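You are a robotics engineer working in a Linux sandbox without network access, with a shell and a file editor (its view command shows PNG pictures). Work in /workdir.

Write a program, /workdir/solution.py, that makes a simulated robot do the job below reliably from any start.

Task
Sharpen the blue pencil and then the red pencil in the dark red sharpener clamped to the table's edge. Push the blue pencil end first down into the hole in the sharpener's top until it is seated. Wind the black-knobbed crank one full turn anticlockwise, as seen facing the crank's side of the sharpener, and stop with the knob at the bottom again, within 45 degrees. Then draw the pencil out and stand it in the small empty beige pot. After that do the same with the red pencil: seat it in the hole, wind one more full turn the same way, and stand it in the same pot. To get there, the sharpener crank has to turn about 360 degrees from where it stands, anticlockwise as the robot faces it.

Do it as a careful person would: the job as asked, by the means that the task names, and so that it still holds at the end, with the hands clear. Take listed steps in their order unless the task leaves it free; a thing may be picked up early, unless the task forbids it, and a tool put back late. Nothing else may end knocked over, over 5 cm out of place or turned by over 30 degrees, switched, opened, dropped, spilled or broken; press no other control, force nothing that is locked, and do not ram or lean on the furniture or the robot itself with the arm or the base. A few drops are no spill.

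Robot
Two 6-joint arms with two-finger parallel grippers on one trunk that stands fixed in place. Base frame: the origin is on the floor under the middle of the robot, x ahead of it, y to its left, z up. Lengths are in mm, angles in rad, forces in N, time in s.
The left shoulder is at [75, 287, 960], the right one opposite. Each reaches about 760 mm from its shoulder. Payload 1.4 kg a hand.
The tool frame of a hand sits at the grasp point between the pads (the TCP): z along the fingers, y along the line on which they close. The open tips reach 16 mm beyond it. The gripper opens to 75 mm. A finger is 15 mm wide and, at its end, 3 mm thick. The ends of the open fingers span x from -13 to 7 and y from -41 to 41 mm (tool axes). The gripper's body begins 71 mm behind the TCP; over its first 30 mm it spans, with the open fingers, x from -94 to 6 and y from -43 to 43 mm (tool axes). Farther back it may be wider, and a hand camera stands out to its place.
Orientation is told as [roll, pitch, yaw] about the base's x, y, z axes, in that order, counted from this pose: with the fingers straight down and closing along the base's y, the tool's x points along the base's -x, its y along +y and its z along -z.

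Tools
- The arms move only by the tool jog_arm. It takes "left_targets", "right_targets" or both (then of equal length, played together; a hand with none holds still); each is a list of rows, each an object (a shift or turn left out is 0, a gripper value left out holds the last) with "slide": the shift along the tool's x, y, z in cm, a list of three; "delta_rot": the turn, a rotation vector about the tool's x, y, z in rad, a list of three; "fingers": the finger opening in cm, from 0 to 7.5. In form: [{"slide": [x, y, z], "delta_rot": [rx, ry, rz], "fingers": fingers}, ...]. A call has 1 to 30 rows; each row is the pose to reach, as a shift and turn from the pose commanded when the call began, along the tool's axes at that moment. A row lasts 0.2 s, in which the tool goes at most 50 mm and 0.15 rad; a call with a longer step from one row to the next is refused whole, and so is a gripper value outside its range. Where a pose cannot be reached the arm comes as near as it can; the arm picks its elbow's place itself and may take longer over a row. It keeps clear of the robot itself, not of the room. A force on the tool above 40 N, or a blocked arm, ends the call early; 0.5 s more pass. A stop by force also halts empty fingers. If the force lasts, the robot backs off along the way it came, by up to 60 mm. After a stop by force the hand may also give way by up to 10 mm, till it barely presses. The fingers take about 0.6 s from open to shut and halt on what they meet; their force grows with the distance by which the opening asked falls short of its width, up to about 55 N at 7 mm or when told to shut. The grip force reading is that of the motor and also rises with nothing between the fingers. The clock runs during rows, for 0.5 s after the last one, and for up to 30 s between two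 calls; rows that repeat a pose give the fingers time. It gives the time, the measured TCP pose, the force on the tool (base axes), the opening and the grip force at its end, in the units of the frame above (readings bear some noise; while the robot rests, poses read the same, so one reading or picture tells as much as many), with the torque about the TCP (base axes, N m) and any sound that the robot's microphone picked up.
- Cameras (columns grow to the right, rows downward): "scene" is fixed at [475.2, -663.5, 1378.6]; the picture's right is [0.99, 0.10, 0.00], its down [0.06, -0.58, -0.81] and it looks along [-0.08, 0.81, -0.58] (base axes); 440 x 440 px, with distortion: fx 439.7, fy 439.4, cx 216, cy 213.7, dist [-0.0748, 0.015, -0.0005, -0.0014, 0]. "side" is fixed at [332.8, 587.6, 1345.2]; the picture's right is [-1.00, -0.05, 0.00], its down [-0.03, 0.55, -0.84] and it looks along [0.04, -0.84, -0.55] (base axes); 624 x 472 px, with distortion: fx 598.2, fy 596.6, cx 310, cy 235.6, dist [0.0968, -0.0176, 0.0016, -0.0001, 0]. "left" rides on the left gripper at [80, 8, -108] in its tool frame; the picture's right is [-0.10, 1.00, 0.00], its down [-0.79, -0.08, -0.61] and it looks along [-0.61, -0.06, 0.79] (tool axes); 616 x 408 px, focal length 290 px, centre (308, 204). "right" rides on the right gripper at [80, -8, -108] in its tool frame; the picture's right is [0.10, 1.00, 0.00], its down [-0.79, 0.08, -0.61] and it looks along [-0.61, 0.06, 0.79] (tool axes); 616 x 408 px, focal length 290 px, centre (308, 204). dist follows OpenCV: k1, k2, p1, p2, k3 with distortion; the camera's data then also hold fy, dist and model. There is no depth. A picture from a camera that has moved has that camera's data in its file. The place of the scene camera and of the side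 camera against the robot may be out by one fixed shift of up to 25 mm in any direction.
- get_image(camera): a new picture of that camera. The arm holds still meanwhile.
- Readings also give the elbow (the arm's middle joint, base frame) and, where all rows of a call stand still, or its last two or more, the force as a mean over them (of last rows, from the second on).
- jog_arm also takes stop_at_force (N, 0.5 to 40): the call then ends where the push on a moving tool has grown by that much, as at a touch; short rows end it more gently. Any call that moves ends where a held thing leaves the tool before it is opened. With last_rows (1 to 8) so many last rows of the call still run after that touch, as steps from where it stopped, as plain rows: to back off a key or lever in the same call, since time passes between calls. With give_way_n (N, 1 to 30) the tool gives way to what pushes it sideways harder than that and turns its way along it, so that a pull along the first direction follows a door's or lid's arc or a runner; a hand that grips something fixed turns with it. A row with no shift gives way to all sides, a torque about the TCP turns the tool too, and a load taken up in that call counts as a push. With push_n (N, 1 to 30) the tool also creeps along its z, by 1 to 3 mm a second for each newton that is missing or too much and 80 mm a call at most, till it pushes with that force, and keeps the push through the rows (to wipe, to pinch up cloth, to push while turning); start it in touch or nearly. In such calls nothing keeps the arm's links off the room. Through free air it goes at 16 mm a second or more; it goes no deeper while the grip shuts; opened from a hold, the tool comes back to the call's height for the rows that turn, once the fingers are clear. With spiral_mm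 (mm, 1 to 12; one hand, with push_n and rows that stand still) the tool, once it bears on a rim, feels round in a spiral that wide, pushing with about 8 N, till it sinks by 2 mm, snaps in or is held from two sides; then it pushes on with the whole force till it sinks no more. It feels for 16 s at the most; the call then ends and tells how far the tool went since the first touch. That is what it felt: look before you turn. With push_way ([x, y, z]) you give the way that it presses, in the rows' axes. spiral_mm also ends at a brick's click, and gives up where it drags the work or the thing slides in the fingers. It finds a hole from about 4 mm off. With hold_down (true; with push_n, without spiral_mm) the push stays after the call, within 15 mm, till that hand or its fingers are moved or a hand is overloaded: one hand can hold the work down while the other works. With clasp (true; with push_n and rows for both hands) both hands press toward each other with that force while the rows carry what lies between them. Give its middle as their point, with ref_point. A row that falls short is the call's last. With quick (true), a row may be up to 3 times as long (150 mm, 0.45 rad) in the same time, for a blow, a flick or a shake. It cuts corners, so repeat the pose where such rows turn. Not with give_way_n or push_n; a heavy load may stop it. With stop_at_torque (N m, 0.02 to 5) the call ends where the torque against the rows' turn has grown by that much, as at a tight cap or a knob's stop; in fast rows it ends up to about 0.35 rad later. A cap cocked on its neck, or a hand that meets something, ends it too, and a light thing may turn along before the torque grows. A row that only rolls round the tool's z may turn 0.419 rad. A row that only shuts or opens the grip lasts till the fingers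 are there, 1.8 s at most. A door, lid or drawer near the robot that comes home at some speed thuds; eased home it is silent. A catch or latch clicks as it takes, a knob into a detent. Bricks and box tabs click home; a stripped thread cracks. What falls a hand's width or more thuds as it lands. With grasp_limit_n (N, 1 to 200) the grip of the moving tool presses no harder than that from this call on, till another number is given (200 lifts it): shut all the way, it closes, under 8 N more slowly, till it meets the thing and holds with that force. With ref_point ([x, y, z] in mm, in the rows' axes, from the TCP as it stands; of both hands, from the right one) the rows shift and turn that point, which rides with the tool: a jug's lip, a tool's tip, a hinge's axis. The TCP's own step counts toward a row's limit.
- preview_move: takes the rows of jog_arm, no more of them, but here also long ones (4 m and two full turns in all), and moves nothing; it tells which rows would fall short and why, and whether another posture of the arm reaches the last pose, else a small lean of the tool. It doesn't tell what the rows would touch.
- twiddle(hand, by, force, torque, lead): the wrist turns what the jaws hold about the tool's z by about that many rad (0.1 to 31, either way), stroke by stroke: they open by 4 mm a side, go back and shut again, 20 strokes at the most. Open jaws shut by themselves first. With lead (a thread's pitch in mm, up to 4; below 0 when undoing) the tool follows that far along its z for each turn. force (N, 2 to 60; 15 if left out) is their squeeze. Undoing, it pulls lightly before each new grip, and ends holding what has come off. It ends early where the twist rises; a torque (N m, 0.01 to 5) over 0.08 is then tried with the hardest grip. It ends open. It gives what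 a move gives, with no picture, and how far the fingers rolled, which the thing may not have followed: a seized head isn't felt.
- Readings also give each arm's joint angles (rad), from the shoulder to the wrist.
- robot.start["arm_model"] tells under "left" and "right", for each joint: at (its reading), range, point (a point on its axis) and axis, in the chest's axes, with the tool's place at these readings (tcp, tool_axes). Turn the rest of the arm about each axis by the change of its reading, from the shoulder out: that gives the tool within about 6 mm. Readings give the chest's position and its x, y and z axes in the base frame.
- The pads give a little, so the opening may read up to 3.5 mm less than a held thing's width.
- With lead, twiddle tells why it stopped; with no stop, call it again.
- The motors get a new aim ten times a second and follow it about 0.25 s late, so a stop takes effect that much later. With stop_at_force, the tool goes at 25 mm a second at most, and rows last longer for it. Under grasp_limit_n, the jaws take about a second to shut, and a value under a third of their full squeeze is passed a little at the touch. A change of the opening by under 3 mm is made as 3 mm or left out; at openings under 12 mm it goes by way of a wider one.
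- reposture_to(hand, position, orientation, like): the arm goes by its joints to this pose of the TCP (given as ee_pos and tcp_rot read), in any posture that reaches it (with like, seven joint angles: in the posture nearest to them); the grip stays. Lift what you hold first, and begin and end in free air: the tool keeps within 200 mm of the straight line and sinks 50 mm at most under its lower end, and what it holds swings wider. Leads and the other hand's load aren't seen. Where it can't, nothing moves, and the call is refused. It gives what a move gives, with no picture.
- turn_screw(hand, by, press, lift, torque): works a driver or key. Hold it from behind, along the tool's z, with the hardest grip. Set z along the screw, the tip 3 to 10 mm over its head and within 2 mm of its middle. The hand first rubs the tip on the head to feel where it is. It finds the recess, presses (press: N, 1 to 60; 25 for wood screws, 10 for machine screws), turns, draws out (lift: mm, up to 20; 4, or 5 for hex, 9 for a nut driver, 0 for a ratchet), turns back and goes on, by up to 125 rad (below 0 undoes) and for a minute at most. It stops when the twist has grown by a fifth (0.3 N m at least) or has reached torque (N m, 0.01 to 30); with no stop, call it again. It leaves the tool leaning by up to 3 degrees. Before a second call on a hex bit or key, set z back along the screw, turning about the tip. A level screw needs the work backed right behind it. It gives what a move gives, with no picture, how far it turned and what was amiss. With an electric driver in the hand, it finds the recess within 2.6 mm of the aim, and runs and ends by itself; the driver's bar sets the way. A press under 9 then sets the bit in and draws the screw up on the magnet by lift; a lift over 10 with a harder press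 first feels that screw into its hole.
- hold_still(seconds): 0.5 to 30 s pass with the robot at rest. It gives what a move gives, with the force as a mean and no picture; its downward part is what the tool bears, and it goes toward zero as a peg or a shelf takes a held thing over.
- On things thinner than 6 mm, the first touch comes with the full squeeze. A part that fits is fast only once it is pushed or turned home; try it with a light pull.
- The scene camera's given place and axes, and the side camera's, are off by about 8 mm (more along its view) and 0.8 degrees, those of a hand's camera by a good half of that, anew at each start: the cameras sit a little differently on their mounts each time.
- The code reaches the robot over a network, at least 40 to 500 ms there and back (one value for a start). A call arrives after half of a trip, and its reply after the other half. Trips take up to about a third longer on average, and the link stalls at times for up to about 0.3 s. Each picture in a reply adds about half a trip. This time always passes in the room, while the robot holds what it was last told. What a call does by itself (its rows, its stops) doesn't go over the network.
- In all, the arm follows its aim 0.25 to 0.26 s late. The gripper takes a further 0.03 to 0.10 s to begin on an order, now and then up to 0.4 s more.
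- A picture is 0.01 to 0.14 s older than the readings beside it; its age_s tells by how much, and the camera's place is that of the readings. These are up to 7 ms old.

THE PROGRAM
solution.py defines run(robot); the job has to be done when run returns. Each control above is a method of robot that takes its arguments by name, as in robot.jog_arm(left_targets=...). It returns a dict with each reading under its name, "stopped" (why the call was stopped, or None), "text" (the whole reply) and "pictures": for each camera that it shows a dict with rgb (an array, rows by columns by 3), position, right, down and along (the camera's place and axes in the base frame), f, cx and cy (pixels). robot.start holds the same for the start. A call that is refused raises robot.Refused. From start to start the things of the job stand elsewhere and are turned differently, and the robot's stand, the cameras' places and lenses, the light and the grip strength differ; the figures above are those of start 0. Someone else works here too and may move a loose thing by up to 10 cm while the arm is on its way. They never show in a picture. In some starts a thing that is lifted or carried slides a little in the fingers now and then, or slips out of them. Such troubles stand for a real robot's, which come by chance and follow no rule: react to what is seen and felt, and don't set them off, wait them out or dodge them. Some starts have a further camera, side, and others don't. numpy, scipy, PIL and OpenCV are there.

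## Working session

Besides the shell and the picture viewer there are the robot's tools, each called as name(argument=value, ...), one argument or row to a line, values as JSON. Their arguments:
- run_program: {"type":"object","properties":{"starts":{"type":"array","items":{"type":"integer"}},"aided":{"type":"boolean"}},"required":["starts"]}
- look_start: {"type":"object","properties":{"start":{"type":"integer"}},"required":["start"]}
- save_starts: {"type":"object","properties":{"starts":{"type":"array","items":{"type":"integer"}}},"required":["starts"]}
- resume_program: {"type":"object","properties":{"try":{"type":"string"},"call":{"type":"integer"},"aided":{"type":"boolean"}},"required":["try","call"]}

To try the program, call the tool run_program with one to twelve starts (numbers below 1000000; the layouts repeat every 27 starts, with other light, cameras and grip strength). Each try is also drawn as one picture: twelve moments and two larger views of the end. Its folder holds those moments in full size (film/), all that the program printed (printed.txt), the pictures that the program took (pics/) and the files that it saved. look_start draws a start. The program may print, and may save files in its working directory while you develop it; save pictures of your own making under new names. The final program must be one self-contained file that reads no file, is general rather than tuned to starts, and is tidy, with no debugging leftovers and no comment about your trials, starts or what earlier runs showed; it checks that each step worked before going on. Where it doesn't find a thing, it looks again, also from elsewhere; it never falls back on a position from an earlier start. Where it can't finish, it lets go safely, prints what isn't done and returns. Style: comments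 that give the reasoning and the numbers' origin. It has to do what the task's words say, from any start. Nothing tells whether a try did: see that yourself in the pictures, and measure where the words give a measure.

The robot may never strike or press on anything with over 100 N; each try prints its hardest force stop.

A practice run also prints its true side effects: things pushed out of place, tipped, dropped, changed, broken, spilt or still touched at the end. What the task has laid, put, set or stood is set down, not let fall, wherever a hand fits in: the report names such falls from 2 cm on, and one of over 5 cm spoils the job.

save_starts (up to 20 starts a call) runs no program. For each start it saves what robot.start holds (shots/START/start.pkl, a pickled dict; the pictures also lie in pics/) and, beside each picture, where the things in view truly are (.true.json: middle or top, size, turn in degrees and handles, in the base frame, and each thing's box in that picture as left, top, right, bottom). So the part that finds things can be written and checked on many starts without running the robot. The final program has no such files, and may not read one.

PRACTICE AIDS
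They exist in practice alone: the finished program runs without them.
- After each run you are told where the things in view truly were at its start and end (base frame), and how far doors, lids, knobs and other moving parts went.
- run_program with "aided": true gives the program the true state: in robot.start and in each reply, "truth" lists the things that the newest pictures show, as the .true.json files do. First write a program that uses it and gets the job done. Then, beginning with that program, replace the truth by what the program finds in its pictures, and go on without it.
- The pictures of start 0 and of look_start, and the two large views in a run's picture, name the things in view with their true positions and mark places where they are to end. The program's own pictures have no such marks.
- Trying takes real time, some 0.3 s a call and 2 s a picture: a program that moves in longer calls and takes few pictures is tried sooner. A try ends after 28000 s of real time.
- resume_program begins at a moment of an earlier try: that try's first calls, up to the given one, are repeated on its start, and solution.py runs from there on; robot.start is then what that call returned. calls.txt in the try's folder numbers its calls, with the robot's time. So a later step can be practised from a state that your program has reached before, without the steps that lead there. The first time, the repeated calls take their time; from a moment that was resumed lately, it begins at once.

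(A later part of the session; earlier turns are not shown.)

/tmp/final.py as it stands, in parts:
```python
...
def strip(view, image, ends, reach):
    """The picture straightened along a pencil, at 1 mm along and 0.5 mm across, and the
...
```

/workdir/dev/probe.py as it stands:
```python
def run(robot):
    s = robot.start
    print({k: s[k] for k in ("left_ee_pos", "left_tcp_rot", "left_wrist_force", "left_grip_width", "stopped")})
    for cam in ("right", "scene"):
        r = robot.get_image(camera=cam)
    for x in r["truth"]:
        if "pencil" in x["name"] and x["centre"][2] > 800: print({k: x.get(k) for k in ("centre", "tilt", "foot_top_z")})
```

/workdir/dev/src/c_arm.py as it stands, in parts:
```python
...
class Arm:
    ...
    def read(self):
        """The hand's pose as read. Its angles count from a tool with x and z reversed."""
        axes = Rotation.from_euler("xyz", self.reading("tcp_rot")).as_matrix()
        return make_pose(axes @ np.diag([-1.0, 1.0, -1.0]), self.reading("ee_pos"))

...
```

View /workdir/dev/v.png

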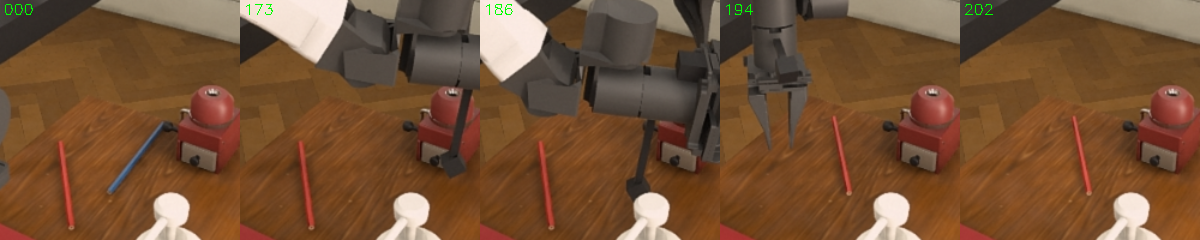

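run_program(
  starts=[270010,300008,333327,405013,459014,513015,567016,621017,675018,729019,783020,837021],
)

```text
start 270010: the program ran to its end; ended at 566 s after 342 calls; force stops 0; side effects: none; picture: runs/025_start270010/film.png
truly, at the start (base frame, mm): new colour pencil middle [399.0, 16.0, 753.0], turned -146.0 degrees; sharpener hole top [480.0, 75.0, 812.0], turned -180.0 degrees; sharpener crank middle [424.0, 75.0, 780.0], turned to 0.0 degrees (shut -7200.0, open 7200.0); brush pot middle [592.0, -110.0, 790.0], turned -72.0 degrees; new colour pencil middle [344.0, -83.0, 753.0], turned -59.0 degrees; ink pad lid middle [350.0, -250.0, 760.0], turned to 180.0 degrees (shut 0.0, open 180.0); shavings drawer middle [480.0, 70.0, 763.0], slid to 0.0 (shut 0.0, open 50.0); ink pad middle [425.0, -250.0, 756.0], turned -180.0 degrees; glue pump middle [570.0, -244.0, 916.0], slid to -0.0 (shut 0.0, open 13.0); glue pump bottle middle [570.0, -230.0, 817.0], turned 0.0 degrees; sponge middle [370.0, -450.0, 766.0]
truly, at the end (base frame, mm): new colour pencil middle [611.0, -92.0, 843.0], turned -55.0 degrees; sharpener hole top [480.0, 75.0, 812.0], turned -180.0 degrees; sharpener crank middle [424.0, 74.0, 780.0], turned to 722.6 degrees (shut -7200.0, open 7200.0); brush pot middle [592.0, -110.0, 790.0], turned -72.0 degrees; new colour pencil middle [565.0, -112.0, 843.0], turned 46.0 degrees; glue pump middle [570.0, -244.0, 916.0], slid to -0.0 (shut 0.0, open 13.0); ink pad lid middle [350.0, -250.0, 760.0], turned to 180.0 degrees (shut 0.0, open 180.0); ink pad middle [425.0, -250.0, 756.0], turned -180.0 degrees; glue pump bottle middle [570.0, -230.0, 817.0], turned 0.0 degrees; sponge middle [370.0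, -450.0, 766.0]; shavings drawer middle [480.0, 70.0, 763.0], slid to 0.0 (shut 0.0, open 50.0); rubber stamp middle [580.0, -470.0, 788.0], turned -170.0 degrees
truly, parts that move: sharpener crank turns from -7200 (shut) to 7200 (open) degrees: 0 at the start, 0 to 722.6 on the way, 722.6 at the end; ink pad lid turns from 0 (shut) to 180 (open) degrees: 180 at the start, 180 to 180 on the way, 180 at the end; shavings drawer slides from 0 (shut) to 50 (open) mm: 0 at the start, 0 to 0 on the way, 0 at the end; glue pump slides from 0 (shut) to 13 (open) mm: -0 at the start, -0 to -0 on the way, -0 at the end; dryer switch slides from 0 (shut) to 9 (open) mm: 0 at the start, 0 to 0 on the way, 0 at the end
The blue pencil is sharpened and stands in the pot.
The red pencil is sharpened and stands in the pot.

start 300008: the program ran to its end; ended at 548 s after 341 calls; force stops 0; side effects: none; picture: runs/025_start300008/film.png
truly, at the start (base frame, mm): new colour pencil middle [399.0, -34.0, 753.0], turned -146.0 degrees; sharpener hole top [480.0, 25.0, 812.0], turned 180.0 degrees; sharpener crank middle [424.0, 25.0, 780.0], turned to 0.0 degrees (shut -7200.0, open 7200.0); brush pot middle [577.0, -185.0, 790.0], turned 2.0 degrees; new colour pencil middle [344.0, -133.0, 753.0], turned -59.0 degrees; ink pad lid middle [350.0, -300.0, 760.0], turned to 180.0 degrees (shut 0.0, open 180.0); glue pump middle [570.0, -294.0, 916.0], slid to -0.0 (shut 0.0, open 13.0); ink pad middle [425.0, -300.0, 756.0], turned 180.0 degrees; shavings drawer middle [480.0, 19.0, 763.0], slid to 0.0 (shut 0.0, open 50.0); glue pump bottle middle [570.0, -280.0, 817.0], turned 0.0 degrees; sponge middle [370.0, -500.0, 766.0]
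truly, at the end (base frame, mm): new colour pencil middle [578.0, -158.0, 843.0], turned -95.0 degrees; sharpener hole top [480.0, 25.0, 812.0], turned 180.0 degrees; sharpener crank middle [424.0, 25.0, 780.0], turned to 720.6 degrees (shut -7200.0, open 7200.0); brush pot middle [577.0, -185.0, 790.0], turned 2.0 degrees; new colour pencil middle [550.0, -185.0, 843.0], turned 20.0 degrees; glue pump middle [570.0, -294.0, 916.0], slid to -0.0 (shut 0.0, open 13.0); ink pad lid middle [350.0, -300.0, 760.0], turned to 180.0 degrees (shut 0.0, open 180.0); ink pad middle [425.0, -300.0, 756.0], turned 180.0 degrees; glue pump bottle middle [570.0, -280.0, 817.0], turned 0.0 degrees; sponge middle [370.0, -500.0, 766.0]; shavings drawer middle [480.0, 19.0, 763.0], slid to 0.0 (shut 0.0, open 50.0); rubber stamp middle [580.0, -520.0, 788.0], turned -170.0 degrees
truly, parts that move: sharpener crank turns from -7200 (shut) to 7200 (open) degrees: 0 at the start, 0 to 720.6 on the way, 720.6 at the end; ink pad lid turns from 0 (shut) to 180 (open) degrees: 180 at the start, 180 to 180 on the way, 180 at the end; glue pump slides from 0 (shut) to 13 (open) mm: -0 at the start, -0 to -0 on the way, -0 at the end; shavings drawer slides from 0 (shut) to 50 (open) mm: 0 at the start, 0 to 0 on the way, 0 at the end; dryer switch slides from 0 (shut) to 9 (open) mm: 0 at the start, 0 to 0 on the way, 0 at the end
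The blue pencil is sharpened and stands in the pot.
The red pencil is sharpened and stands in the pot.

start 333327: the program ran to its end; ended at 624 s after 359 calls; force stops 0; side effects: none; picture: runs/025_start333327/film.png
truly, at the start (base frame, mm): new colour pencil middle [399.0, 66.0, 753.0], turned -146.0 degrees; sharpener hole top [480.0, 125.0, 812.0], turned 180.0 degrees; sharpener crank middle [424.0, 125.0, 780.0], turned to 0.0 degrees (shut -7200.0, open 7200.0); brush pot middle [628.0, 23.0, 790.0], turned 42.0 degrees; new colour pencil middle [344.0, -33.0, 753.0], turned -59.0 degrees; ink pad lid middle [350.0, -200.0, 760.0], turned to 180.0 degrees (shut 0.0, open 180.0); shavings drawer middle [480.0, 119.0, 763.0], slid to 0.0 (shut 0.0, open 50.0); ink pad middle [425.0, -200.0, 756.0], turned 180.0 degrees; glue pump middle [570.0, -194.0, 916.0], slid to -0.0 (shut 0.0, open 13.0); glue pump bottle middle [570.0, -180.0, 817.0], turned 0.0 degrees; sponge middle [370.0, -400.0, 766.0]
truly, at the end (base frame, mm): new colour pencil middle [655.0, 23.0, 843.0], turned -57.0 degrees; sharpener hole top [480.0, 125.0, 812.0], turned 180.0 degrees; sharpener crank middle [424.0, 124.0, 780.0], turned to 720.9 degrees (shut -7200.0, open 7200.0); brush pot middle [628.0, 23.0, 790.0], turned 42.0 degrees; new colour pencil middle [610.0, 3.0, 843.0], turned 39.0 degrees; glue pump middle [570.0, -194.0, 916.0], slid to -0.0 (shut 0.0, open 13.0); ink pad lid middle [350.0, -200.0, 760.0], turned to 180.0 degrees (shut 0.0, open 180.0); ink pad middle [425.0, -200.0, 756.0], turned 180.0 degrees; sponge middle [370.0, -400.0, 766.0]; glue pump bottle middle [570.0, -180.0, 817.0], turned 0.0 degrees; shavings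 drawer middle [480.0, 119.0, 763.0], slid to 0.0 (shut 0.0, open 50.0); rubber stamp middle [580.0, -420.0, 788.0], turned -170.0 degrees; plywood offcut middle [685.0, -400.0, 751.0], turned -94.0 degrees
truly, parts that move: sharpener crank turns from -7200 (shut) to 7200 (open) degrees: 0 at the start, 0 to 720.9 on the way, 720.9 at the end; ink pad lid turns from 0 (shut) to 180 (open) degrees: 180 at the start, 180 to 180 on the way, 180 at the end; shavings drawer slides from 0 (shut) to 50 (open) mm: 0 at the start, 0 to 0 on the way, 0 at the end; glue pump slides from 0 (shut) to 13 (open) mm: -0 at the start, -0 to -0 on the way, -0 at the end; dryer switch slides from 0 (shut) to 9 (open) mm: 0 at the start, 0 to 0 on the way, 0 at the end; glue gun trigger slides from 0 (shut) to 13 (open) mm: -0 at the start, -0 to -0 on the way, -0 at the end
Trying again: the blue pencil is not where it lay.
The blue pencil is sharpened and stands in the pot.
The red pencil is sharpened and stands in the pot.

start 405013: the program ran to its end; ended at 540 s after 338 calls; force stops 0; side effects: none; picture: runs/025_start405013/film.png
truly, at the start (base frame, mm): new colour pencil middle [399.0, 16.0, 753.0], turned -146.0 degrees; sharpener hole top [480.0, 75.0, 812.0], turned 180.0 degrees; sharpener crank middle [424.0, 75.0, 780.0], turned to 0.0 degrees (shut -7200.0, open 7200.0); brush pot middle [469.0, -103.0, 790.0], turned 120.0 degrees; new colour pencil middle [344.0, -83.0, 753.0], turned -59.0 degrees; ink pad lid middle [350.0, -250.0, 760.0], turned to 180.0 degrees (shut 0.0, open 180.0); glue pump middle [570.0, -244.0, 916.0], slid to -0.0 (shut 0.0, open 13.0); ink pad middle [425.0, -250.0, 756.0], turned 180.0 degrees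; shavings drawer middle [480.0, 69.0, 763.0], slid to 0.0 (shut 0.0, open 50.0); glue pump bottle middle [570.0, -230.0, 817.0], turned 0.0 degrees; sponge middle [370.0, -450.0, 766.0]
truly, at the end (base frame, mm): new colour pencil middle [495.0, -110.0, 843.0], turned -77.0 degrees; sharpener hole top [480.0, 75.0, 812.0], turned 180.0 degrees; sharpener crank middle [424.0, 73.0, 780.0], turned to 723.3 degrees (shut -7200.0, open 7200.0); brush pot middle [469.0, -103.0, 790.0], turned 120.0 degrees; new colour pencil middle [469.0, -76.0, 842.0], turned 33.0 degrees; glue pump middle [570.0, -244.0, 916.0], slid to -0.0 (shut 0.0, open 13.0); ink pad lid middle [350.0, -250.0, 760.0], turned to 180.0 degrees (shut 0.0, open 180.0); ink pad middle [425.0, -250.0, 756.0], turned 180.0 degrees; glue pump bottle middle [570.0, -230.0, 817.0], turned 0.0 degrees; sponge middle [370.0, -450.0, 766.0]; shavings drawer middle [480.0, 69.0, 763.0], slid to 0.0 (shut 0.0, open 50.0); rubber stamp middle [580.0, -470.0, 788.0], turned -170.0 degrees
truly, parts that move: sharpener crank turns from -7200 (shut) to 7200 (open) degrees: 0 at the start, 0 to 723.3 on the way, 723.3 at the end; ink pad lid turns from 0 (shut) to 180 (open) degrees: 180 at the start, 180 to 180 on the way, 180 at the end; glue pump slides from 0 (shut) to 13 (open) mm: -0 at the start, -0 to -0 on the way, -0 at the end; shavings drawer slides from 0 (shut) to 50 (open) mm: 0 at the start, 0 to 0 on the way, 0 at the end; dryer switch slides from 0 (shut) to 9 (open) mm: 0 at the start, 0 to 0 on the way, 0 at the end
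The blue pencil is sharpened and stands in the pot.
The red pencil is sharpened and stands in the pot.

start 459014: the program ran to its end; ended at 443 s after 335 calls; force stops 0; side effects: none; picture: runs/025_start459014/film.png
truly, at the start (base frame, mm): new colour pencil middle [399.0, 16.0, 753.0], turned -146.0 degrees; sharpener hole top [480.0, 75.0, 812.0], turned 180.0 degrees; sharpener crank middle [424.0, 75.0, 780.0], turned to 0.0 degrees (shut -7200.0, open 7200.0); brush pot middle [618.0, -75.0, 790.0], turned -123.0 degrees; new colour pencil middle [344.0, -83.0, 753.0], turned -59.0 degrees; ink pad lid middle [350.0, -250.0, 760.0], turned to 180.0 degrees (shut 0.0, open 180.0); shavings drawer middle [480.0, 69.0, 763.0], slid to 0.0 (shut 0.0, open 50.0); ink pad middle [425.0, -250.0, 756.0], turned 180.0 degrees; glue pump middle [570.0, -244.0, 916.0], slid to -0.0 (shut 0.0, open 13.0); glue pump bottle middle [570.0, -230.0, 817.0], turned 0.0 degrees; sponge middle [370.0, -450.0, 766.0]
truly, at the end (base frame, mm): new colour pencil middle [636.0, -55.0, 843.0], turned -62.0 degrees; sharpener hole top [480.0, 75.0, 812.0], turned 180.0 degrees; sharpener crank middle [424.0, 74.0, 780.0], turned to 722.0 degrees (shut -7200.0, open 7200.0); brush pot middle [618.0, -75.0, 790.0], turned -123.0 degrees; new colour pencil middle [600.0, -95.0, 843.0], turned 24.0 degrees; glue pump middle [570.0, -244.0, 916.0], slid to -0.0 (shut 0.0, open 13.0); ink pad lid middle [350.0, -250.0, 760.0], turned to 180.0 degrees (shut 0.0, open 180.0); ink pad middle [425.0, -250.0, 756.0], turned 180.0 degrees; glue pump bottle middle [570.0, -230.0, 817.0], turned 0.0 degrees; sponge middle [370.0, -450.0, 766.0]; shavings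 drawer middle [480.0, 69.0, 763.0], slid to 0.0 (shut 0.0, open 50.0); rubber stamp middle [580.0, -470.0, 788.0], turned -170.0 degrees
truly, parts that move: sharpener crank turns from -7200 (shut) to 7200 (open) degrees: 0 at the start, 0 to 722 on the way, 722 at the end; ink pad lid turns from 0 (shut) to 180 (open) degrees: 180 at the start, 180 to 180 on the way, 180 at the end; shavings drawer slides from 0 (shut) to 50 (open) mm: 0 at the start, 0 to 0 on the way, 0 at the end; glue pump slides from 0 (shut) to 13 (open) mm: -0 at the start, -0 to -0 on the way, -0 at the end; dryer switch slides from 0 (shut) to 9 (open) mm: 0 at the start, 0 to 0 on the way, 0 at the end; glue gun trigger slides from 0 (shut) to 13 (open) mm: -0 at the start, -0 to -0 on the way, -0 at the end
The blue pencil is sharpened and stands in the pot.
The red pencil is sharpened and stands in the pot.

start 513015: the program ran to its end; ended at 500 s after 339 calls; force stops 0; side effects: none; picture: runs/025_start513015/film.png
truly, at the start (base frame, mm): new colour pencil middle [399.0, -34.0, 753.0], turned -146.0 degrees; sharpener hole top [480.0, 25.0, 812.0], turned 180.0 degrees; sharpener crank middle [424.0, 25.0, 780.0], turned to 0.0 degrees (shut -7200.0, open 7200.0); brush pot middle [561.0, -168.0, 790.0], turned 169.0 degrees; new colour pencil middle [344.0, -133.0, 753.0], turned -59.0 degrees; ink pad lid middle [350.0, -300.0, 760.0], turned to 180.0 degrees (shut 0.0, open 180.0); glue pump middle [570.0, -294.0, 916.0], slid to -0.0 (shut 0.0, open 13.0); ink pad middle [425.0, -300.0, 756.0], turned 180.0 degrees; shavings drawer middle [480.0, 19.0, 763.0], slid to 0.0 (shut 0.0, open 50.0); glue pump bottle middle [570.0, -280.0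, 817.0], turned 0.0 degrees; sponge middle [370.0, -500.0, 766.0]
truly, at the end (base frame, mm): new colour pencil middle [559.0, -141.0, 842.0], turned 40.0 degrees; sharpener hole top [480.0, 25.0, 812.0], turned 180.0 degrees; sharpener crank middle [424.0, 24.0, 780.0], turned to 722.0 degrees (shut -7200.0, open 7200.0); brush pot middle [561.0, -168.0, 790.0], turned 169.0 degrees; new colour pencil middle [534.0, -167.0, 843.0], turned 55.0 degrees; glue pump middle [570.0, -294.0, 916.0], slid to -0.0 (shut 0.0, open 13.0); ink pad lid middle [350.0, -300.0, 760.0], turned to 180.0 degrees (shut 0.0, open 180.0); ink pad middle [425.0, -300.0, 756.0], turned 180.0 degrees; glue pump bottle middle [570.0, -280.0, 817.0], turned 0.0 degrees; sponge middle [370.0, -500.0, 766.0]; shavings drawer middle [480.0, 19.0, 763.0], slid to 0.0 (shut 0.0, open 50.0); rubber stamp middle [580.0, -520.0, 788.0], turned -170.0 degrees
truly, parts that move: sharpener crank turns from -7200 (shut) to 7200 (open) degrees: 0 at the start, 0 to 722 on the way, 722 at the end; ink pad lid turns from 0 (shut) to 180 (open) degrees: 180 at the start, 180 to 180 on the way, 180 at the end; glue pump slides from 0 (shut) to 13 (open) mm: -0 at the start, -0 to -0 on the way, -0 at the end; shavings drawer slides from 0 (shut) to 50 (open) mm: 0 at the start, 0 to 0 on the way, 0 at the end; dryer switch slides from 0 (shut) to 9 (open) mm: 0 at the start, 0 to 0 on the way, 0 at the end
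The blue pencil is sharpened and stands in the pot.
The red pencil is sharpened and stands in the pot.

start 567016: the program ran to its end; ended at 544 s after 344 calls; force stops 0; side effects: none; picture: runs/025_start567016/film.png
truly, at the start (base frame, mm): new colour pencil middle [449.0, 16.0, 753.0], turned -146.0 degrees; sharpener hole top [530.0, 75.0, 812.0], turned 180.0 degrees; sharpener crank middle [474.0, 75.0, 780.0], turned to 0.0 degrees (shut -7200.0, open 7200.0); brush pot middle [620.0, -122.0, 790.0], turned -158.0 degrees; new colour pencil middle [394.0, -83.0, 753.0], turned -59.0 degrees; ink pad lid middle [400.0, -250.0, 760.0], turned to 180.0 degrees (shut 0.0, open 180.0); ink pad middle [475.0, -250.0, 756.0], turned 180.0 degrees; shavings drawer middle [530.0, 69.0, 763.0], slid to 0.0 (shut 0.0, open 50.0); glue pump middle [620.0, -244.0, 916.0], slid to -0.0 (shut 0.0, open 13.0)
truly, at the end (base frame, mm): new colour pencil middle [622.0, -96.0, 843.0], turned -109.0 degrees; sharpener hole top [530.0, 75.0, 812.0], turned 180.0 degrees; sharpener crank middle [474.0, 74.0, 780.0], turned to 721.6 degrees (shut -7200.0, open 7200.0); brush pot middle [620.0, -122.0, 790.0], turned -158.0 degrees; new colour pencil middle [593.0, -122.0, 843.0], turned 15.0 degrees; ink pad lid middle [400.0, -250.0, 760.0], turned to 180.0 degrees (shut 0.0, open 180.0); ink pad middle [475.0, -250.0, 756.0], turned 180.0 degrees; glue pump middle [620.0, -244.0, 916.0], slid to -0.0 (shut 0.0, open 13.0); sponge middle [420.0, -450.0, 766.0]; glue pump bottle middle [620.0, -230.0, 817.0], turned 0.0 degrees; shavings drawer middle [530.0, 69.0, 763.0], slid to 0.0 (shut 0.0, open 50.0); rubber stamp middle [630.0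, -470.0, 788.0], turned -170.0 degrees
truly, parts that move: sharpener crank turns from -7200 (shut) to 7200 (open) degrees: 0 at the start, 0 to 721.6 on the way, 721.6 at the end; ink pad lid turns from 0 (shut) to 180 (open) degrees: 180 at the start, 180 to 180 on the way, 180 at the end; shavings drawer slides from 0 (shut) to 50 (open) mm: 0 at the start, 0 to 0 on the way, 0 at the end; glue pump slides from 0 (shut) to 13 (open) mm: -0 at the start, -0 to -0 on the way, -0 at the end; dryer switch slides from 0 (shut) to 9 (open) mm: 0 at the start, 0 to 0 on the way, 0 at the end
The blue pencil is sharpened and stands in the pot.
The red pencil is sharpened and stands in the pot.

start 621017: the program ran to its end; ended at 567 s after 342 calls; force stops 0; side effects: none; picture: runs/025_start621017/film.png
truly, at the start (base frame, mm): new colour pencil middle [449.0, 66.0, 753.0], turned -146.0 degrees; sharpener hole top [530.0, 125.0, 812.0], turned -180.0 degrees; sharpener crank middle [474.0, 125.0, 780.0], turned to 0.0 degrees (shut -7200.0, open 7200.0); brush pot middle [577.0, -53.0, 790.0], turned 144.0 degrees; new colour pencil middle [394.0, -33.0, 753.0], turned -59.0 degrees; ink pad lid middle [400.0, -200.0, 760.0], turned to 180.0 degrees (shut 0.0, open 180.0); ink pad middle [475.0, -200.0, 756.0], turned -180.0 degrees; shavings drawer middle [530.0, 120.0, 763.0], slid to 0.0 (shut 0.0, open 50.0); glue pump middle [620.0, -194.0, 916.0], slid to -0.0 (shut 0.0, open 13.0); sponge middle [420.0, -400.0, 766.0]; glue pump bottle middle [620.0, -180.0, 817.0], turned 0.0 degrees
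truly, at the end (base frame, mm): new colour pencil middle [596.0, -34.0, 843.0], turned -68.0 degrees; sharpener hole top [530.0, 125.0, 812.0], turned -180.0 degrees; sharpener crank middle [474.0, 125.0, 780.0], turned to 719.6 degrees (shut -7200.0, open 7200.0); brush pot middle [577.0, -53.0, 790.0], turned 144.0 degrees; new colour pencil middle [560.0, -74.0, 843.0], turned 52.0 degrees; ink pad lid middle [400.0, -200.0, 760.0], turned to 180.0 degrees (shut 0.0, open 180.0); glue pump middle [620.0, -194.0, 916.0], slid to -0.0 (shut 0.0, open 13.0); sponge middle [420.0, -400.0, 766.0]; ink pad middle [475.0, -200.0, 756.0], turned -180.0 degrees; shavings drawer middle [530.0, 120.0, 763.0], slid to 0.0 (shut 0.0, open 50.0); glue pump bottle middle [620.0, -180.0, 817.0], turned 0.0 degrees; rubber stamp middle [630.0, -420.0, 788.0], turned -170.0 degrees
truly, parts that move: sharpener crank turns from -7200 (shut) to 7200 (open) degrees: 0 at the start, 0 to 719.6 on the way, 719.6 at the end; ink pad lid turns from 0 (shut) to 180 (open) degrees: 180 at the start, 180 to 180 on the way, 180 at the end; shavings drawer slides from 0 (shut) to 50 (open) mm: 0 at the start, 0 to 0 on the way, 0 at the end; glue pump slides from 0 (shut) to 13 (open) mm: -0 at the start, -0 to -0 on the way, -0 at the end; dryer switch slides from 0 (shut) to 9 (open) mm: 0 at the start, 0 to 0 on the way, 0 at the end
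The blue pencil is sharpened and stands in the pot.
The red pencil is sharpened and stands in the pot.

start 675018: the program ran to its end; ended at 543 s after 357 calls; force stops 0; side effects: none; picture: runs/025_start675018/film.png
truly, at the start (base frame, mm): new colour pencil middle [399.0, 16.0, 753.0], turned -146.0 degrees; sharpener hole top [480.0, 75.0, 812.0], turned 180.0 degrees; sharpener crank middle [424.0, 75.0, 780.0], turned to 0.0 degrees (shut -7200.0, open 7200.0); brush pot middle [540.0, -44.0, 790.0], turned 154.0 degrees; new colour pencil middle [344.0, -83.0, 753.0], turned -59.0 degrees; ink pad lid middle [350.0, -250.0, 760.0], turned to 180.0 degrees (shut 0.0, open 180.0); shavings drawer middle [480.0, 69.0, 763.0], slid to 0.0 (shut 0.0, open 50.0); ink pad middle [425.0, -250.0, 756.0], turned 180.0 degrees; glue pump middle [570.0, -244.0, 916.0], slid to -0.0 (shut 0.0, open 13.0); glue pump bottle middle [570.0, -230.0, 817.0], turned 0.0 degrees
truly, at the end (base frame, mm): new colour pencil middle [560.0, -61.0, 843.0], turned 42.0 degrees; sharpener hole top [480.0, 75.0, 812.0], turned 180.0 degrees; sharpener crank middle [424.0, 74.0, 780.0], turned to 720.8 degrees (shut -7200.0, open 7200.0); brush pot middle [540.0, -44.0, 790.0], turned 154.0 degrees; new colour pencil middle [536.0, -20.0, 830.0], turned 28.0 degrees; glue pump middle [570.0, -244.0, 916.0], slid to -0.0 (shut 0.0, open 13.0); ink pad lid middle [350.0, -250.0, 760.0], turned to 180.0 degrees (shut 0.0, open 180.0); ink pad middle [425.0, -250.0, 756.0], turned 180.0 degrees; glue pump bottle middle [570.0, -230.0, 817.0], turned 0.0 degrees; sponge middle [370.0, -450.0, 766.0]; shavings drawer middle [480.0, 69.0, 763.0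], slid to 0.0 (shut 0.0, open 50.0); rubber stamp middle [580.0, -470.0, 788.0], turned -170.0 degrees
truly, parts that move: sharpener crank turns from -7200 (shut) to 7200 (open) degrees: 0 at the start, 0 to 720.9 on the way, 720.8 at the end; ink pad lid turns from 0 (shut) to 180 (open) degrees: 180 at the start, 180 to 180 on the way, 180 at the end; shavings drawer slides from 0 (shut) to 50 (open) mm: 0 at the start, 0 to 0 on the way, 0 at the end; glue pump slides from 0 (shut) to 13 (open) mm: -0 at the start, -0 to -0 on the way, -0 at the end; dryer switch slides from 0 (shut) to 9 (open) mm: 0 at the start, 0 to 0 on the way, 0 at the end
Trying again: the blue pencil is not where it lay.
The blue pencil is sharpened and stands in the pot.
The red pencil is sharpened and stands in the pot.

start 729019: the program ran to its end; ended at 552 s after 359 calls; force stops 0; side effects: none; picture: runs/025_start729019/film.png
truly, at the start (base frame, mm): new colour pencil middle [399.0, -34.0, 753.0], turned -146.0 degrees; sharpener hole top [480.0, 25.0, 812.0], turned 180.0 degrees; sharpener crank middle [424.0, 25.0, 780.0], turned to 0.0 degrees (shut -7200.0, open 7200.0); brush pot middle [470.0, -178.0, 790.0], turned -2.0 degrees; new colour pencil middle [344.0, -133.0, 753.0], turned -59.0 degrees; ink pad lid middle [350.0, -300.0, 760.0], turned to 180.0 degrees (shut 0.0, open 180.0); glue pump middle [570.0, -294.0, 916.0], slid to -0.0 (shut 0.0, open 13.0); ink pad middle [425.0, -300.0, 756.0], turned 180.0 degrees; shavings drawer middle [480.0, 19.0, 763.0], slid to 0.0 (shut 0.0, open 50.0); glue pump bottle middle [570.0, -280.0, 817.0], turned 0.0 degrees; sponge middle [370.0, -500.0, 766.0]
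truly, at the end (base frame, mm): new colour pencil middle [485.0, -156.0, 843.0], turned -115.0 degrees; sharpener hole top [480.0, 25.0, 812.0], turned 180.0 degrees; sharpener crank middle [424.0, 25.0, 780.0], turned to 719.5 degrees (shut -7200.0, open 7200.0); brush pot middle [470.0, -178.0, 790.0], turned -2.0 degrees; new colour pencil middle [469.0, -205.0, 843.0], turned 69.0 degrees; glue pump middle [570.0, -294.0, 916.0], slid to -0.0 (shut 0.0, open 13.0); ink pad lid middle [350.0, -300.0, 760.0], turned to 180.0 degrees (shut 0.0, open 180.0); ink pad middle [425.0, -300.0, 756.0], turned 180.0 degrees; glue pump bottle middle [570.0, -280.0, 817.0], turned 0.0 degrees; sponge middle [370.0, -500.0, 766.0]; shavings drawer middle [480.0, 19.0, 763.0], slid to 0.0 (shut 0.0, open 50.0); rubber stamp middle [580.0, -520.0, 788.0], turned -170.0 degrees
truly, parts that move: sharpener crank turns from -7200 (shut) to 7200 (open) degrees: 0 at the start, 0 to 719.5 on the way, 719.5 at the end; ink pad lid turns from 0 (shut) to 180 (open) degrees: 180 at the start, 180 to 180 on the way, 180 at the end; glue pump slides from 0 (shut) to 13 (open) mm: -0 at the start, -0 to -0 on the way, -0 at the end; shavings drawer slides from 0 (shut) to 50 (open) mm: 0 at the start, 0 to 0 on the way, 0 at the end; dryer switch slides from 0 (shut) to 9 (open) mm: 0 at the start, 0 to 0 on the way, 0 at the end
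Trying again: the red pencil is not where it lay.
The blue pencil is sharpened and stands in the pot.
The red pencil is sharpened and stands in the pot.

start 783020: the program ran to its end; ended at 524 s after 369 calls; force stops 0; side effects: none; picture: runs/025_start783020/film.png
truly, at the start (base frame, mm): new colour pencil middle [399.0, 16.0, 753.0], turned -146.0 degrees; sharpener hole top [480.0, 75.0, 812.0], turned 180.0 degrees; sharpener crank middle [424.0, 75.0, 780.0], turned to 0.0 degrees (shut -7200.0, open 7200.0); brush pot middle [622.0, -37.0, 790.0], turned -43.0 degrees; new colour pencil middle [344.0, -83.0, 753.0], turned -59.0 degrees; ink pad lid middle [350.0, -250.0, 760.0], turned to 180.0 degrees (shut 0.0, open 180.0); shavings drawer middle [480.0, 69.0, 763.0], slid to 0.0 (shut 0.0, open 50.0); ink pad middle [425.0, -250.0, 756.0], turned 180.0 degrees; glue pump middle [570.0, -244.0, 916.0], slid to -0.0 (shut 0.0, open 13.0); glue pump bottle middle [570.0, -230.0, 817.0], turned 0.0 degrees
truly, at the end (base frame, mm): new colour pencil middle [648.0, -39.0, 843.0], turned -70.0 degrees; sharpener hole top [480.0, 75.0, 812.0], turned 180.0 degrees; sharpener crank middle [424.0, 75.0, 780.0], turned to 719.1 degrees (shut -7200.0, open 7200.0); brush pot middle [622.0, -37.0, 790.0], turned -43.0 degrees; new colour pencil middle [605.0, -57.0, 843.0], turned 2.0 degrees; glue pump middle [570.0, -244.0, 916.0], slid to -0.0 (shut 0.0, open 13.0); ink pad lid middle [350.0, -250.0, 760.0], turned to 180.0 degrees (shut 0.0, open 180.0); ink pad middle [425.0, -250.0, 756.0], turned 180.0 degrees; glue pump bottle middle [570.0, -230.0, 817.0], turned 0.0 degrees; sponge middle [370.0, -450.0,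 766.0]; shavings drawer middle [480.0, 69.0, 763.0], slid to 0.0 (shut 0.0, open 50.0); rubber stamp middle [580.0, -470.0, 788.0], turned -170.0 degrees
truly, parts that move: sharpener crank turns from -7200 (shut) to 7200 (open) degrees: 0 at the start, 0 to 719.1 on the way, 719.1 at the end; ink pad lid turns from 0 (shut) to 180 (open) degrees: 180 at the start, 180 to 180 on the way, 180 at the end; shavings drawer slides from 0 (shut) to 50 (open) mm: 0 at the start, 0 to 0 on the way, 0 at the end; glue pump slides from 0 (shut) to 13 (open) mm: -0 at the start, -0 to -0 on the way, -0 at the end; dryer switch slides from 0 (shut) to 9 (open) mm: 0 at the start, 0 to 0 on the way, 0 at the end; glue gun trigger slides from 0 (shut) to 13 (open) mm: -0 at the start, -0 to -0 on the way, -0 at the end
Trying again: the pencil did not go down freely.
The blue pencil is sharpened and stands in the pot.
The red pencil is sharpened and stands in the pot.

start 837021: the program ran to its end; ended at 462 s after 341 calls; force stops 0; side effects: none; picture: runs/025_start837021/film.png
truly, at the start (base frame, mm): new colour pencil middle [399.0, 66.0, 753.0], turned -146.0 degrees; sharpener hole top [480.0, 125.0, 812.0], turned 180.0 degrees; sharpener crank middle [424.0, 125.0, 780.0], turned to 0.0 degrees (shut -7200.0, open 7200.0); brush pot middle [675.0, -114.0, 790.0], turned -14.0 degrees; new colour pencil middle [344.0, -33.0, 753.0], turned -59.0 degrees; ink pad lid middle [350.0, -200.0, 760.0], turned to 180.0 degrees (shut 0.0, open 180.0); ink pad middle [425.0, -200.0, 756.0], turned 180.0 degrees; shavings drawer middle [480.0, 119.0, 763.0], slid to 0.0 (shut 0.0, open 50.0); glue pump middle [570.0, -194.0, 916.0], slid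 to -0.0 (shut 0.0, open 13.0); glue pump bottle middle [570.0, -180.0, 817.0], turned 0.0 degrees; sponge middle [370.0, -400.0, 766.0]
truly, at the end (base frame, mm): new colour pencil middle [696.0, -96.0, 843.0], turned -68.0 degrees; sharpener hole top [480.0, 125.0, 812.0], turned 180.0 degrees; sharpener crank middle [424.0, 124.0, 780.0], turned to 722.6 degrees (shut -7200.0, open 7200.0); brush pot middle [675.0, -114.0, 790.0], turned -14.0 degrees; new colour pencil middle [649.0, -115.0, 843.0], turned 41.0 degrees; glue pump middle [570.0, -194.0, 916.0], slid to -0.0 (shut 0.0, open 13.0); ink pad lid middle [350.0, -200.0, 760.0], turned to 180.0 degrees (shut 0.0, open 180.0); ink pad middle [425.0, -200.0, 756.0], turned 180.0 degrees; sponge middle [370.0, -400.0, 766.0]; glue pump bottle middle [570.0, -180.0, 817.0], turned 0.0 degrees; shavings drawer middle [480.0, 119.0, 763.0], slid to 0.0 (shut 0.0, open 50.0); rubber stamp middle [580.0, -420.0, 788.0], turned -170.0 degrees; plywood offcut middle [685.0, -400.0, 751.0], turned -94.0 degrees
truly, parts that move: sharpener crank turns from -7200 (shut) to 7200 (open) degrees: 0 at the start, 0 to 722.6 on the way, 722.6 at the end; ink pad lid turns from 0 (shut) to 180 (open) degrees: 180 at the start, 180 to 180 on the way, 180 at the end; shavings drawer slides from 0 (shut) to 50 (open) mm: 0 at the start, 0 to 0 on the way, 0 at the end; glue pump slides from 0 (shut) to 13 (open) mm: -0 at the start, -0 to -0 on the way, -0 at the end; dryer switch slides from 0 (shut) to 9 (open) mm: 0 at the start, 0 to 0 on the way, 0 at the end
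The blue pencil is sharpened and stands in the pot.
The red pencil is sharpened and stands in the pot.
```

```bash
cd /workdir/dev; cat > seq.py <<'EOF'
import sys
# compact call pattern of a try: j = jog (duration), g = picture
L=[l.split() for l in open(f'/workdir/runs/{sys.argv[1]}/calls.txt') if l.strip() and l.split()[0].isdigit()]
a,b=int(sys.argv[2]),int(sys.argv[3]); t=0; out=[]
for w in L:
    n,tt=int(w[0]),float(w[1])
    if a<=n<=b: out.append('%d:%.1f'%(n,tt-t) if w[3]=='jog_arm' else 'g')
    t=tt
print(' '.join(out))
EOF
python3 seq.py 025_start783020 24 90; echo; python3 seq.py 025_start783020 150 260
```

```text
24:2.4 25:6.7 26:3.2 g 28:3.4 g g g 32:2.0 33:1.1 34:1.1 g g g 38:1.0 39:0.9 g g g 43:1.1 44:1.1 45:0.9 46:0.8 47:1.1 48:1.1 g g g 52:1.3 53:1.0 54:1.2 55:0.8 56:0.9 57:1.1 58:1.9 g g g g 63:4.1 64:5.9 65:1.1 66:1.5 g 68:2.4 69:1.5 70:0.9 71:1.1 72:2.3 73:0.9 74:1.1 75:1.5 76:2.2 g 78:2.1 79:1.6 80:0.9 81:1.1 82:2.3 83:0.9 84:1.1 85:1.4 86:2.3 g 88:2.6 89:1.5 90:0.8

150:1.5 151:1.3 g g g g 156:1.6 157:1.3 158:1.1 159:0.9 160:0.8 161:0.9 162:1.1 163:1.9 g g g g 168:4.9 169:5.6 g g g g 174:1.7 g g g g 179:1.3 180:1.1 181:0.9 182:1.1 183:2.1 184:6.8 185:0.9 186:2.0 g 188:4.2 g g g 192:1.8 193:1.3 194:1.1 g g g 198:1.3 199:0.8 g g g 203:1.1 204:0.9 205:0.8 206:1.1 207:1.3 208:1.5 209:2.3 210:2.2 211:1.1 212:2.3 g 214:4.0 g g g 218:1.5 219:1.7 220:0.9 g g g 224:1.2 225:0.9 g g g 229:1.1 230:0.9 231:0.9 232:0.8 233:1.1 234:1.1 g g g 238:1.3 239:1.1 240:0.8 241:0.9 242:0.9 243:1.1 244:1.7 g g g g 249:4.8 250:2.7 251:1.5 g 253:2.4 254:1.5 255:1.0 256:1.1 257:2.3 258:0.8 259:1.1 260:1.5
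```

```bash
cd /workdir/dev; cat > mouth.py <<'EOF'
import glob,re,sys,numpy as np
np.set_printoptions(precision=1,suppress=True,linewidth=200)
D={}
for d in sorted(glob.glob('/workdir/runs/'+sys.argv[1])):
    try: L=open(d+'/notes.txt').read().split('\n')
    except Exception: continue
    for l in L:
        m=re.match(r'(\d+)    down (\S+) \[(\S+) (\S+) (\S+)\] lag (\S+)',l)
        if m and m[2] in('26','15','11','7','3','-1','-14','-22'): D.setdefault(m[2],[]).append([float(m[i]) for i in(3,4,5)])
for k,v in D.items():
    v=np.array(v); r=np.hypot(v[:,0],v[:,1]); print(k,len(v),'xy pct50/90/99/max',np.percentile(r,[50,90,99,100]),'z min/max',v[:,2].min(),v[:,2].max())
EOF
python3 mouth.py "01[1-8]_*"
cat > /workdir/solution.py <<'EOF'
def run(robot):
    s = robot.start
    print({k: s[k] for k in s if k.split("_", 1)[-1] in ("ee_pos", "tcp_rot", "joint angles", "grip_width")})
    for cam in ("right", "left", "side", "scene"):
        r = robot.get_image(camera=cam)
    for x in r["truth"]:
        if "pencil" in x["name"] and x["centre"][2] > 880: print({k: x.get(k) for k in ("centre", "tilt", "foot_top_z")})
EOF
```

```text
26 90 xy pct50/90/99/max [0.8 2.3 4.3 5. ] z min/max -4.0 8.3
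15 90 xy pct50/90/99/max [0.7 1.3 1.6 1.9] z min/max -1.5 2.7
11 90 xy pct50/90/99/max [0.7 1.3 1.6 1.8] z min/max -1.8 2.5
7 90 xy pct50/90/99/max [0.8 1.4 1.9 1.9] z min/max -3.0 1.8
3 144 xy pct50/90/99/max [0.7 1.5 3.3 3.6] z min/max -4.1 6.9
-1 198 xy pct50/90/99/max [0.7 2.1 4.4 6.9] z min/max -3.5 5.1
-14 90 xy pct50/90/99/max [0.6 1.2 1.9 1.9] z min/max -1.7 3.4
-22 90 xy pct50/90/99/max [0.6 1.3 2.3 3. ] z min/max -2.7 2.8
```

resume_program(
  try="025_start783020",
  call=199,
  aided=true,
)

```text
start 783020: the program ran to its end; ended at 300 s after 4 calls; force stops 0; side effects: new pencil is still touched; picture: runs/026_start783020/film.png
truly, at the start (base frame, mm): new colour pencil middle [399.0, 16.0, 753.0], turned -146.0 degrees; sharpener hole top [480.0, 75.0, 812.0], turned 180.0 degrees; sharpener crank middle [424.0, 75.0, 780.0], turned to 0.0 degrees (shut -7200.0, open 7200.0); brush pot middle [622.0, -37.0, 790.0], turned -43.0 degrees; new colour pencil middle [344.0, -83.0, 753.0], turned -59.0 degrees; ink pad lid middle [350.0, -250.0, 760.0], turned to 180.0 degrees (shut 0.0, open 180.0); shavings drawer middle [480.0, 69.0, 763.0], slid to 0.0 (shut 0.0, open 50.0); ink pad middle [425.0, -250.0, 756.0], turned 180.0 degrees; glue pump middle [570.0, -244.0, 916.0], slid to -0.0 (shut 0.0, open 13.0); glue pump bottle middle [570.0, -230.0, 817.0], turned 0.0 degrees
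truly, at the end (base frame, mm): new colour pencil middle [648.0, -39.0, 843.0], turned -70.0 degrees; sharpener hole top [480.0, 75.0, 812.0], turned 180.0 degrees; sharpener crank middle [424.0, 75.0, 780.0], turned to 359.2 degrees (shut -7200.0, open 7200.0); brush pot middle [622.0, -37.0, 790.0], turned -43.0 degrees; new colour pencil middle [479.0, 73.0, 949.0], turned 41.0 degrees; shavings drawer middle [480.0, 69.0, 763.0], slid to 0.0 (shut 0.0, open 50.0); glue pump middle [570.0, -244.0, 916.0], slid to -0.0 (shut 0.0, open 13.0); glue pump bottle middle [570.0, -230.0, 817.0], turned 0.0 degrees; ink pad middle [425.0, -250.0, 756.0], turned 180.0 degrees; ink pad lid middle [350.0, -250.0, 760.0], turned to 180.0 degrees (shut 0.0, open 180.0); craft dryer middle [780.0, -80.0, 777.0], turned 180.0 degrees; dryer switch middle [805.0, -80.0, 808.0], slid to 0.0 (shut 0.0, open 9.0)
truly, parts that move: sharpener crank turns from -7200 (shut) to 7200 (open) degrees: 0 at the start, 0 to 359.2 on the way, 359.2 at the end; ink pad lid turns from 0 (shut) to 180 (open) degrees: 180 at the start, 180 to 180 on the way, 180 at the end; shavings drawer slides from 0 (shut) to 50 (open) mm: 0 at the start, 0 to 0 on the way, 0 at the end; glue pump slides from 0 (shut) to 13 (open) mm: -0 at the start, -0 to -0 on the way, -0 at the end; dryer switch slides from 0 (shut) to 9 (open) mm: 0 at the start, 0 to 0 on the way, 0 at the end
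{'left_ee_pos': [303.2, 141.2, 997.3], 'left_tcp_rot': [-0.025, -0.595, -0.297], 'left_grip_width': 74.9, 'left_joint angles': [0.628, -0.297, 0.0, 2.072, 0.792, 1.731, 0.278], 'right_ee_pos': [478.0, 63.6, 961.8], 'right_tcp_rot': [-0.452, -1.38, 1.159], 'right_grip_width': 6.6, 'right_joint angles': [0.731, 0.414, 0.0, 2.061, -0.733, 1.602, -0.079]}
{'centre': [479.0, 73.0, 949.0], 'tilt': 1, 'foot_top_z': [861.0, 1036.0]}
```

resume_program(
  try="025_start783020",
  call=205,
  aided=true,
)

```text
start 783020: the program ran to its end; ended at 304 s after 4 calls; force stops 0; side effects: new pencil is still touched; picture: runs/027_start783020/film.png
truly, at the start (base frame, mm): new colour pencil middle [399.0, 16.0, 753.0], turned -146.0 degrees; sharpener hole top [480.0, 75.0, 812.0], turned 180.0 degrees; sharpener crank middle [424.0, 75.0, 780.0], turned to 0.0 degrees (shut -7200.0, open 7200.0); brush pot middle [622.0, -37.0, 790.0], turned -43.0 degrees; new colour pencil middle [344.0, -83.0, 753.0], turned -59.0 degrees; ink pad lid middle [350.0, -250.0, 760.0], turned to 180.0 degrees (shut 0.0, open 180.0); shavings drawer middle [480.0, 69.0, 763.0], slid to 0.0 (shut 0.0, open 50.0); ink pad middle [425.0, -250.0, 756.0], turned 180.0 degrees; glue pump middle [570.0, -244.0, 916.0], slid to -0.0 (shut 0.0, open 13.0); glue pump bottle middle [570.0, -230.0, 817.0], turned 0.0 degrees
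truly, at the end (base frame, mm): new colour pencil middle [648.0, -39.0, 843.0], turned -70.0 degrees; sharpener hole top [480.0, 75.0, 812.0], turned 180.0 degrees; sharpener crank middle [424.0, 75.0, 780.0], turned to 359.2 degrees (shut -7200.0, open 7200.0); brush pot middle [622.0, -37.0, 790.0], turned -43.0 degrees; new colour pencil middle [481.0, 74.0, 940.0], turned 41.0 degrees; shavings drawer middle [480.0, 69.0, 763.0], slid to 0.0 (shut 0.0, open 50.0); glue pump middle [570.0, -244.0, 916.0], slid to -0.0 (shut 0.0, open 13.0); glue pump bottle middle [570.0, -230.0, 817.0], turned 0.0 degrees; ink pad middle [425.0, -250.0, 756.0], turned 180.0 degrees; ink pad lid middle [350.0, -250.0, 760.0], turned to 180.0 degrees (shut 0.0, open 180.0); craft dryer middle [780.0, -80.0, 777.0], turned 180.0 degrees; dryer switch middle [805.0, -80.0, 808.0], slid to 0.0 (shut 0.0, open 9.0)
truly, parts that move: sharpener crank turns from -7200 (shut) to 7200 (open) degrees: 0 at the start, 0 to 359.2 on the way, 359.2 at the end; ink pad lid turns from 0 (shut) to 180 (open) degrees: 180 at the start, 180 to 180 on the way, 180 at the end; shavings drawer slides from 0 (shut) to 50 (open) mm: 0 at the start, 0 to 0 on the way, 0 at the end; glue pump slides from 0 (shut) to 13 (open) mm: -0 at the start, -0 to -0 on the way, -0 at the end; dryer switch slides from 0 (shut) to 9 (open) mm: 0 at the start, 0 to 0 on the way, 0 at the end
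{'left_ee_pos': [303.1, 141.2, 997.2], 'left_tcp_rot': [-0.025, -0.594, -0.297], 'left_grip_width': 74.9, 'left_joint angles': [0.63, -0.297, 0.0, 2.072, 0.792, 1.731, 0.278], 'right_ee_pos': [477.8, 65.7, 952.4], 'right_tcp_rot': [-0.443, -1.377, 1.154], 'right_grip_width': 6.6, 'right_joint angles': [0.735, 0.44, 0.0, 2.065, -0.757, 1.602, -0.079]}
{'centre': [481.0, 74.0, 940.0], 'tilt': 0, 'foot_top_z': [853.0, 1028.0]}
```

```bash
cd /workdir; cp solution.py dev/probe.py; cp dev/final_v1.py solution.py
```

```text
(no output)
```

```bash
cd /workdir; sed -i 's/if k.split("_", 1)\[-1\] in ("ee_pos", "tcp_rot", "joint angles", "grip_width")/if k.startswith("right") and k[6:] in ("ee_pos", "tcp_rot", "joint angles", "wrist_force")/' dev/probe.py; cp dev/probe.py solution.py
```

```text
(no output)
```

resume_program(
  try="025_start783020",
  call=206,
  aided=true,
)

```text
start 783020: the program ran to its end; ended at 305 s after 4 calls; force stops 0; side effects: new pencil is still touched; picture: runs/028_start783020/film.png
truly, at the start (base frame, mm): new colour pencil middle [399.0, 16.0, 753.0], turned -146.0 degrees; sharpener hole top [480.0, 75.0, 812.0], turned 180.0 degrees; sharpener crank middle [424.0, 75.0, 780.0], turned to 0.0 degrees (shut -7200.0, open 7200.0); brush pot middle [622.0, -37.0, 790.0], turned -43.0 degrees; new colour pencil middle [344.0, -83.0, 753.0], turned -59.0 degrees; ink pad lid middle [350.0, -250.0, 760.0], turned to 180.0 degrees (shut 0.0, open 180.0); shavings drawer middle [480.0, 69.0, 763.0], slid to 0.0 (shut 0.0, open 50.0); ink pad middle [425.0, -250.0, 756.0], turned 180.0 degrees; glue pump middle [570.0, -244.0, 916.0], slid to -0.0 (shut 0.0, open 13.0); glue pump bottle middle [570.0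, -230.0, 817.0], turned 0.0 degrees
truly, at the end (base frame, mm): new colour pencil middle [648.0, -39.0, 843.0], turned -70.0 degrees; sharpener hole top [480.0, 75.0, 812.0], turned 180.0 degrees; sharpener crank middle [424.0, 75.0, 780.0], turned to 359.2 degrees (shut -7200.0, open 7200.0); brush pot middle [622.0, -37.0, 790.0], turned -43.0 degrees; new colour pencil middle [482.0, 75.0, 938.0], turned 41.0 degrees; shavings drawer middle [480.0, 69.0, 763.0], slid to 0.0 (shut 0.0, open 50.0); glue pump middle [570.0, -244.0, 916.0], slid to -0.0 (shut 0.0, open 13.0); glue pump bottle middle [570.0, -230.0, 817.0], turned 0.0 degrees; ink pad middle [425.0, -250.0, 756.0], turned 180.0 degrees; craft dryer middle [780.0, -80.0, 777.0], turned 180.0 degrees; ink pad lid middle [350.0, -250.0, 760.0], turned to 180.0 degrees (shut 0.0, open 180.0); dryer switch middle [805.0, -80.0, 808.0], slid to 0.0 (shut 0.0, open 9.0)
truly, parts that move: sharpener crank turns from -7200 (shut) to 7200 (open) degrees: 0 at the start, 0 to 359.2 on the way, 359.2 at the end; ink pad lid turns from 0 (shut) to 180 (open) degrees: 180 at the start, 180 to 180 on the way, 180 at the end; shavings drawer slides from 0 (shut) to 50 (open) mm: 0 at the start, 0 to 0 on the way, 0 at the end; glue pump slides from 0 (shut) to 13 (open) mm: -0 at the start, -0 to -0 on the way, -0 at the end; dryer switch slides from 0 (shut) to 9 (open) mm: 0 at the start, 0 to 0 on the way, 0 at the end
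{'right_ee_pos': [479.0, 66.3, 949.9], 'right_tcp_rot': [-0.454, -1.38, 1.162], 'right_wrist_force': [0.8, 1.0, 2.5], 'right_joint angles': [0.735, 0.452, 0.0, 2.065, -0.775, 1.604, -0.079]}
{'centre': [482.0, 75.0, 938.0], 'tilt': 1, 'foot_top_z': [850.0, 1025.0]}
```

resume_program(
  try="025_start783020",
  call=208,
  aided=true,
)

```text
start 783020: the program ran to its end; ended at 308 s after 4 calls; force stops 0; side effects: new pencil is still touched; picture: runs/029_start783020/film.png
truly, at the start (base frame, mm): new colour pencil middle [399.0, 16.0, 753.0], turned -146.0 degrees; sharpener hole top [480.0, 75.0, 812.0], turned 180.0 degrees; sharpener crank middle [424.0, 75.0, 780.0], turned to 0.0 degrees (shut -7200.0, open 7200.0); brush pot middle [622.0, -37.0, 790.0], turned -43.0 degrees; new colour pencil middle [344.0, -83.0, 753.0], turned -59.0 degrees; ink pad lid middle [350.0, -250.0, 760.0], turned to 180.0 degrees (shut 0.0, open 180.0); shavings drawer middle [480.0, 69.0, 763.0], slid to 0.0 (shut 0.0, open 50.0); ink pad middle [425.0, -250.0, 756.0], turned 180.0 degrees; glue pump middle [570.0, -244.0, 916.0], slid to -0.0 (shut 0.0, open 13.0); glue pump bottle middle [570.0, -230.0, 817.0], turned 0.0 degrees
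truly, at the end (base frame, mm): new colour pencil middle [648.0, -39.0, 843.0], turned -70.0 degrees; sharpener hole top [480.0, 75.0, 812.0], turned 180.0 degrees; sharpener crank middle [424.0, 75.0, 780.0], turned to 359.2 degrees (shut -7200.0, open 7200.0); brush pot middle [622.0, -37.0, 790.0], turned -43.0 degrees; new colour pencil middle [482.0, 76.0, 937.0], turned 40.0 degrees; shavings drawer middle [480.0, 69.0, 763.0], slid to 0.0 (shut 0.0, open 50.0); glue pump middle [570.0, -244.0, 916.0], slid to -0.0 (shut 0.0, open 13.0); glue pump bottle middle [570.0, -230.0, 817.0], turned 0.0 degrees; ink pad middle [425.0, -250.0, 756.0], turned 180.0 degrees; craft dryer middle [780.0, -80.0, 777.0], turned 180.0 degrees; ink pad lid middle [350.0, -250.0, 760.0], turned to 180.0 degrees (shut 0.0, open 180.0); dryer switch middle [805.0, -80.0, 808.0], slid to 0.0 (shut 0.0, open 9.0)
truly, parts that move: sharpener crank turns from -7200 (shut) to 7200 (open) degrees: 0 at the start, 0 to 359.2 on the way, 359.2 at the end; ink pad lid turns from 0 (shut) to 180 (open) degrees: 180 at the start, 180 to 180 on the way, 180 at the end; shavings drawer slides from 0 (shut) to 50 (open) mm: 0 at the start, 0 to 0 on the way, 0 at the end; glue pump slides from 0 (shut) to 13 (open) mm: -0 at the start, -0 to -0 on the way, -0 at the end; dryer switch slides from 0 (shut) to 9 (open) mm: 0 at the start, 0 to 0 on the way, 0 at the end
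{'right_ee_pos': [478.7, 66.5, 947.1], 'right_tcp_rot': [-0.736, -1.45, 1.442], 'right_wrist_force': [-0.9, -0.7, 4.9], 'right_joint angles': [0.737, 0.492, 0.0, 2.115, -0.948, 1.606, -0.079]}
{'centre': [482.0, 76.0, 937.0], 'tilt': 5, 'foot_top_z': [850.0, 1025.0]}
```

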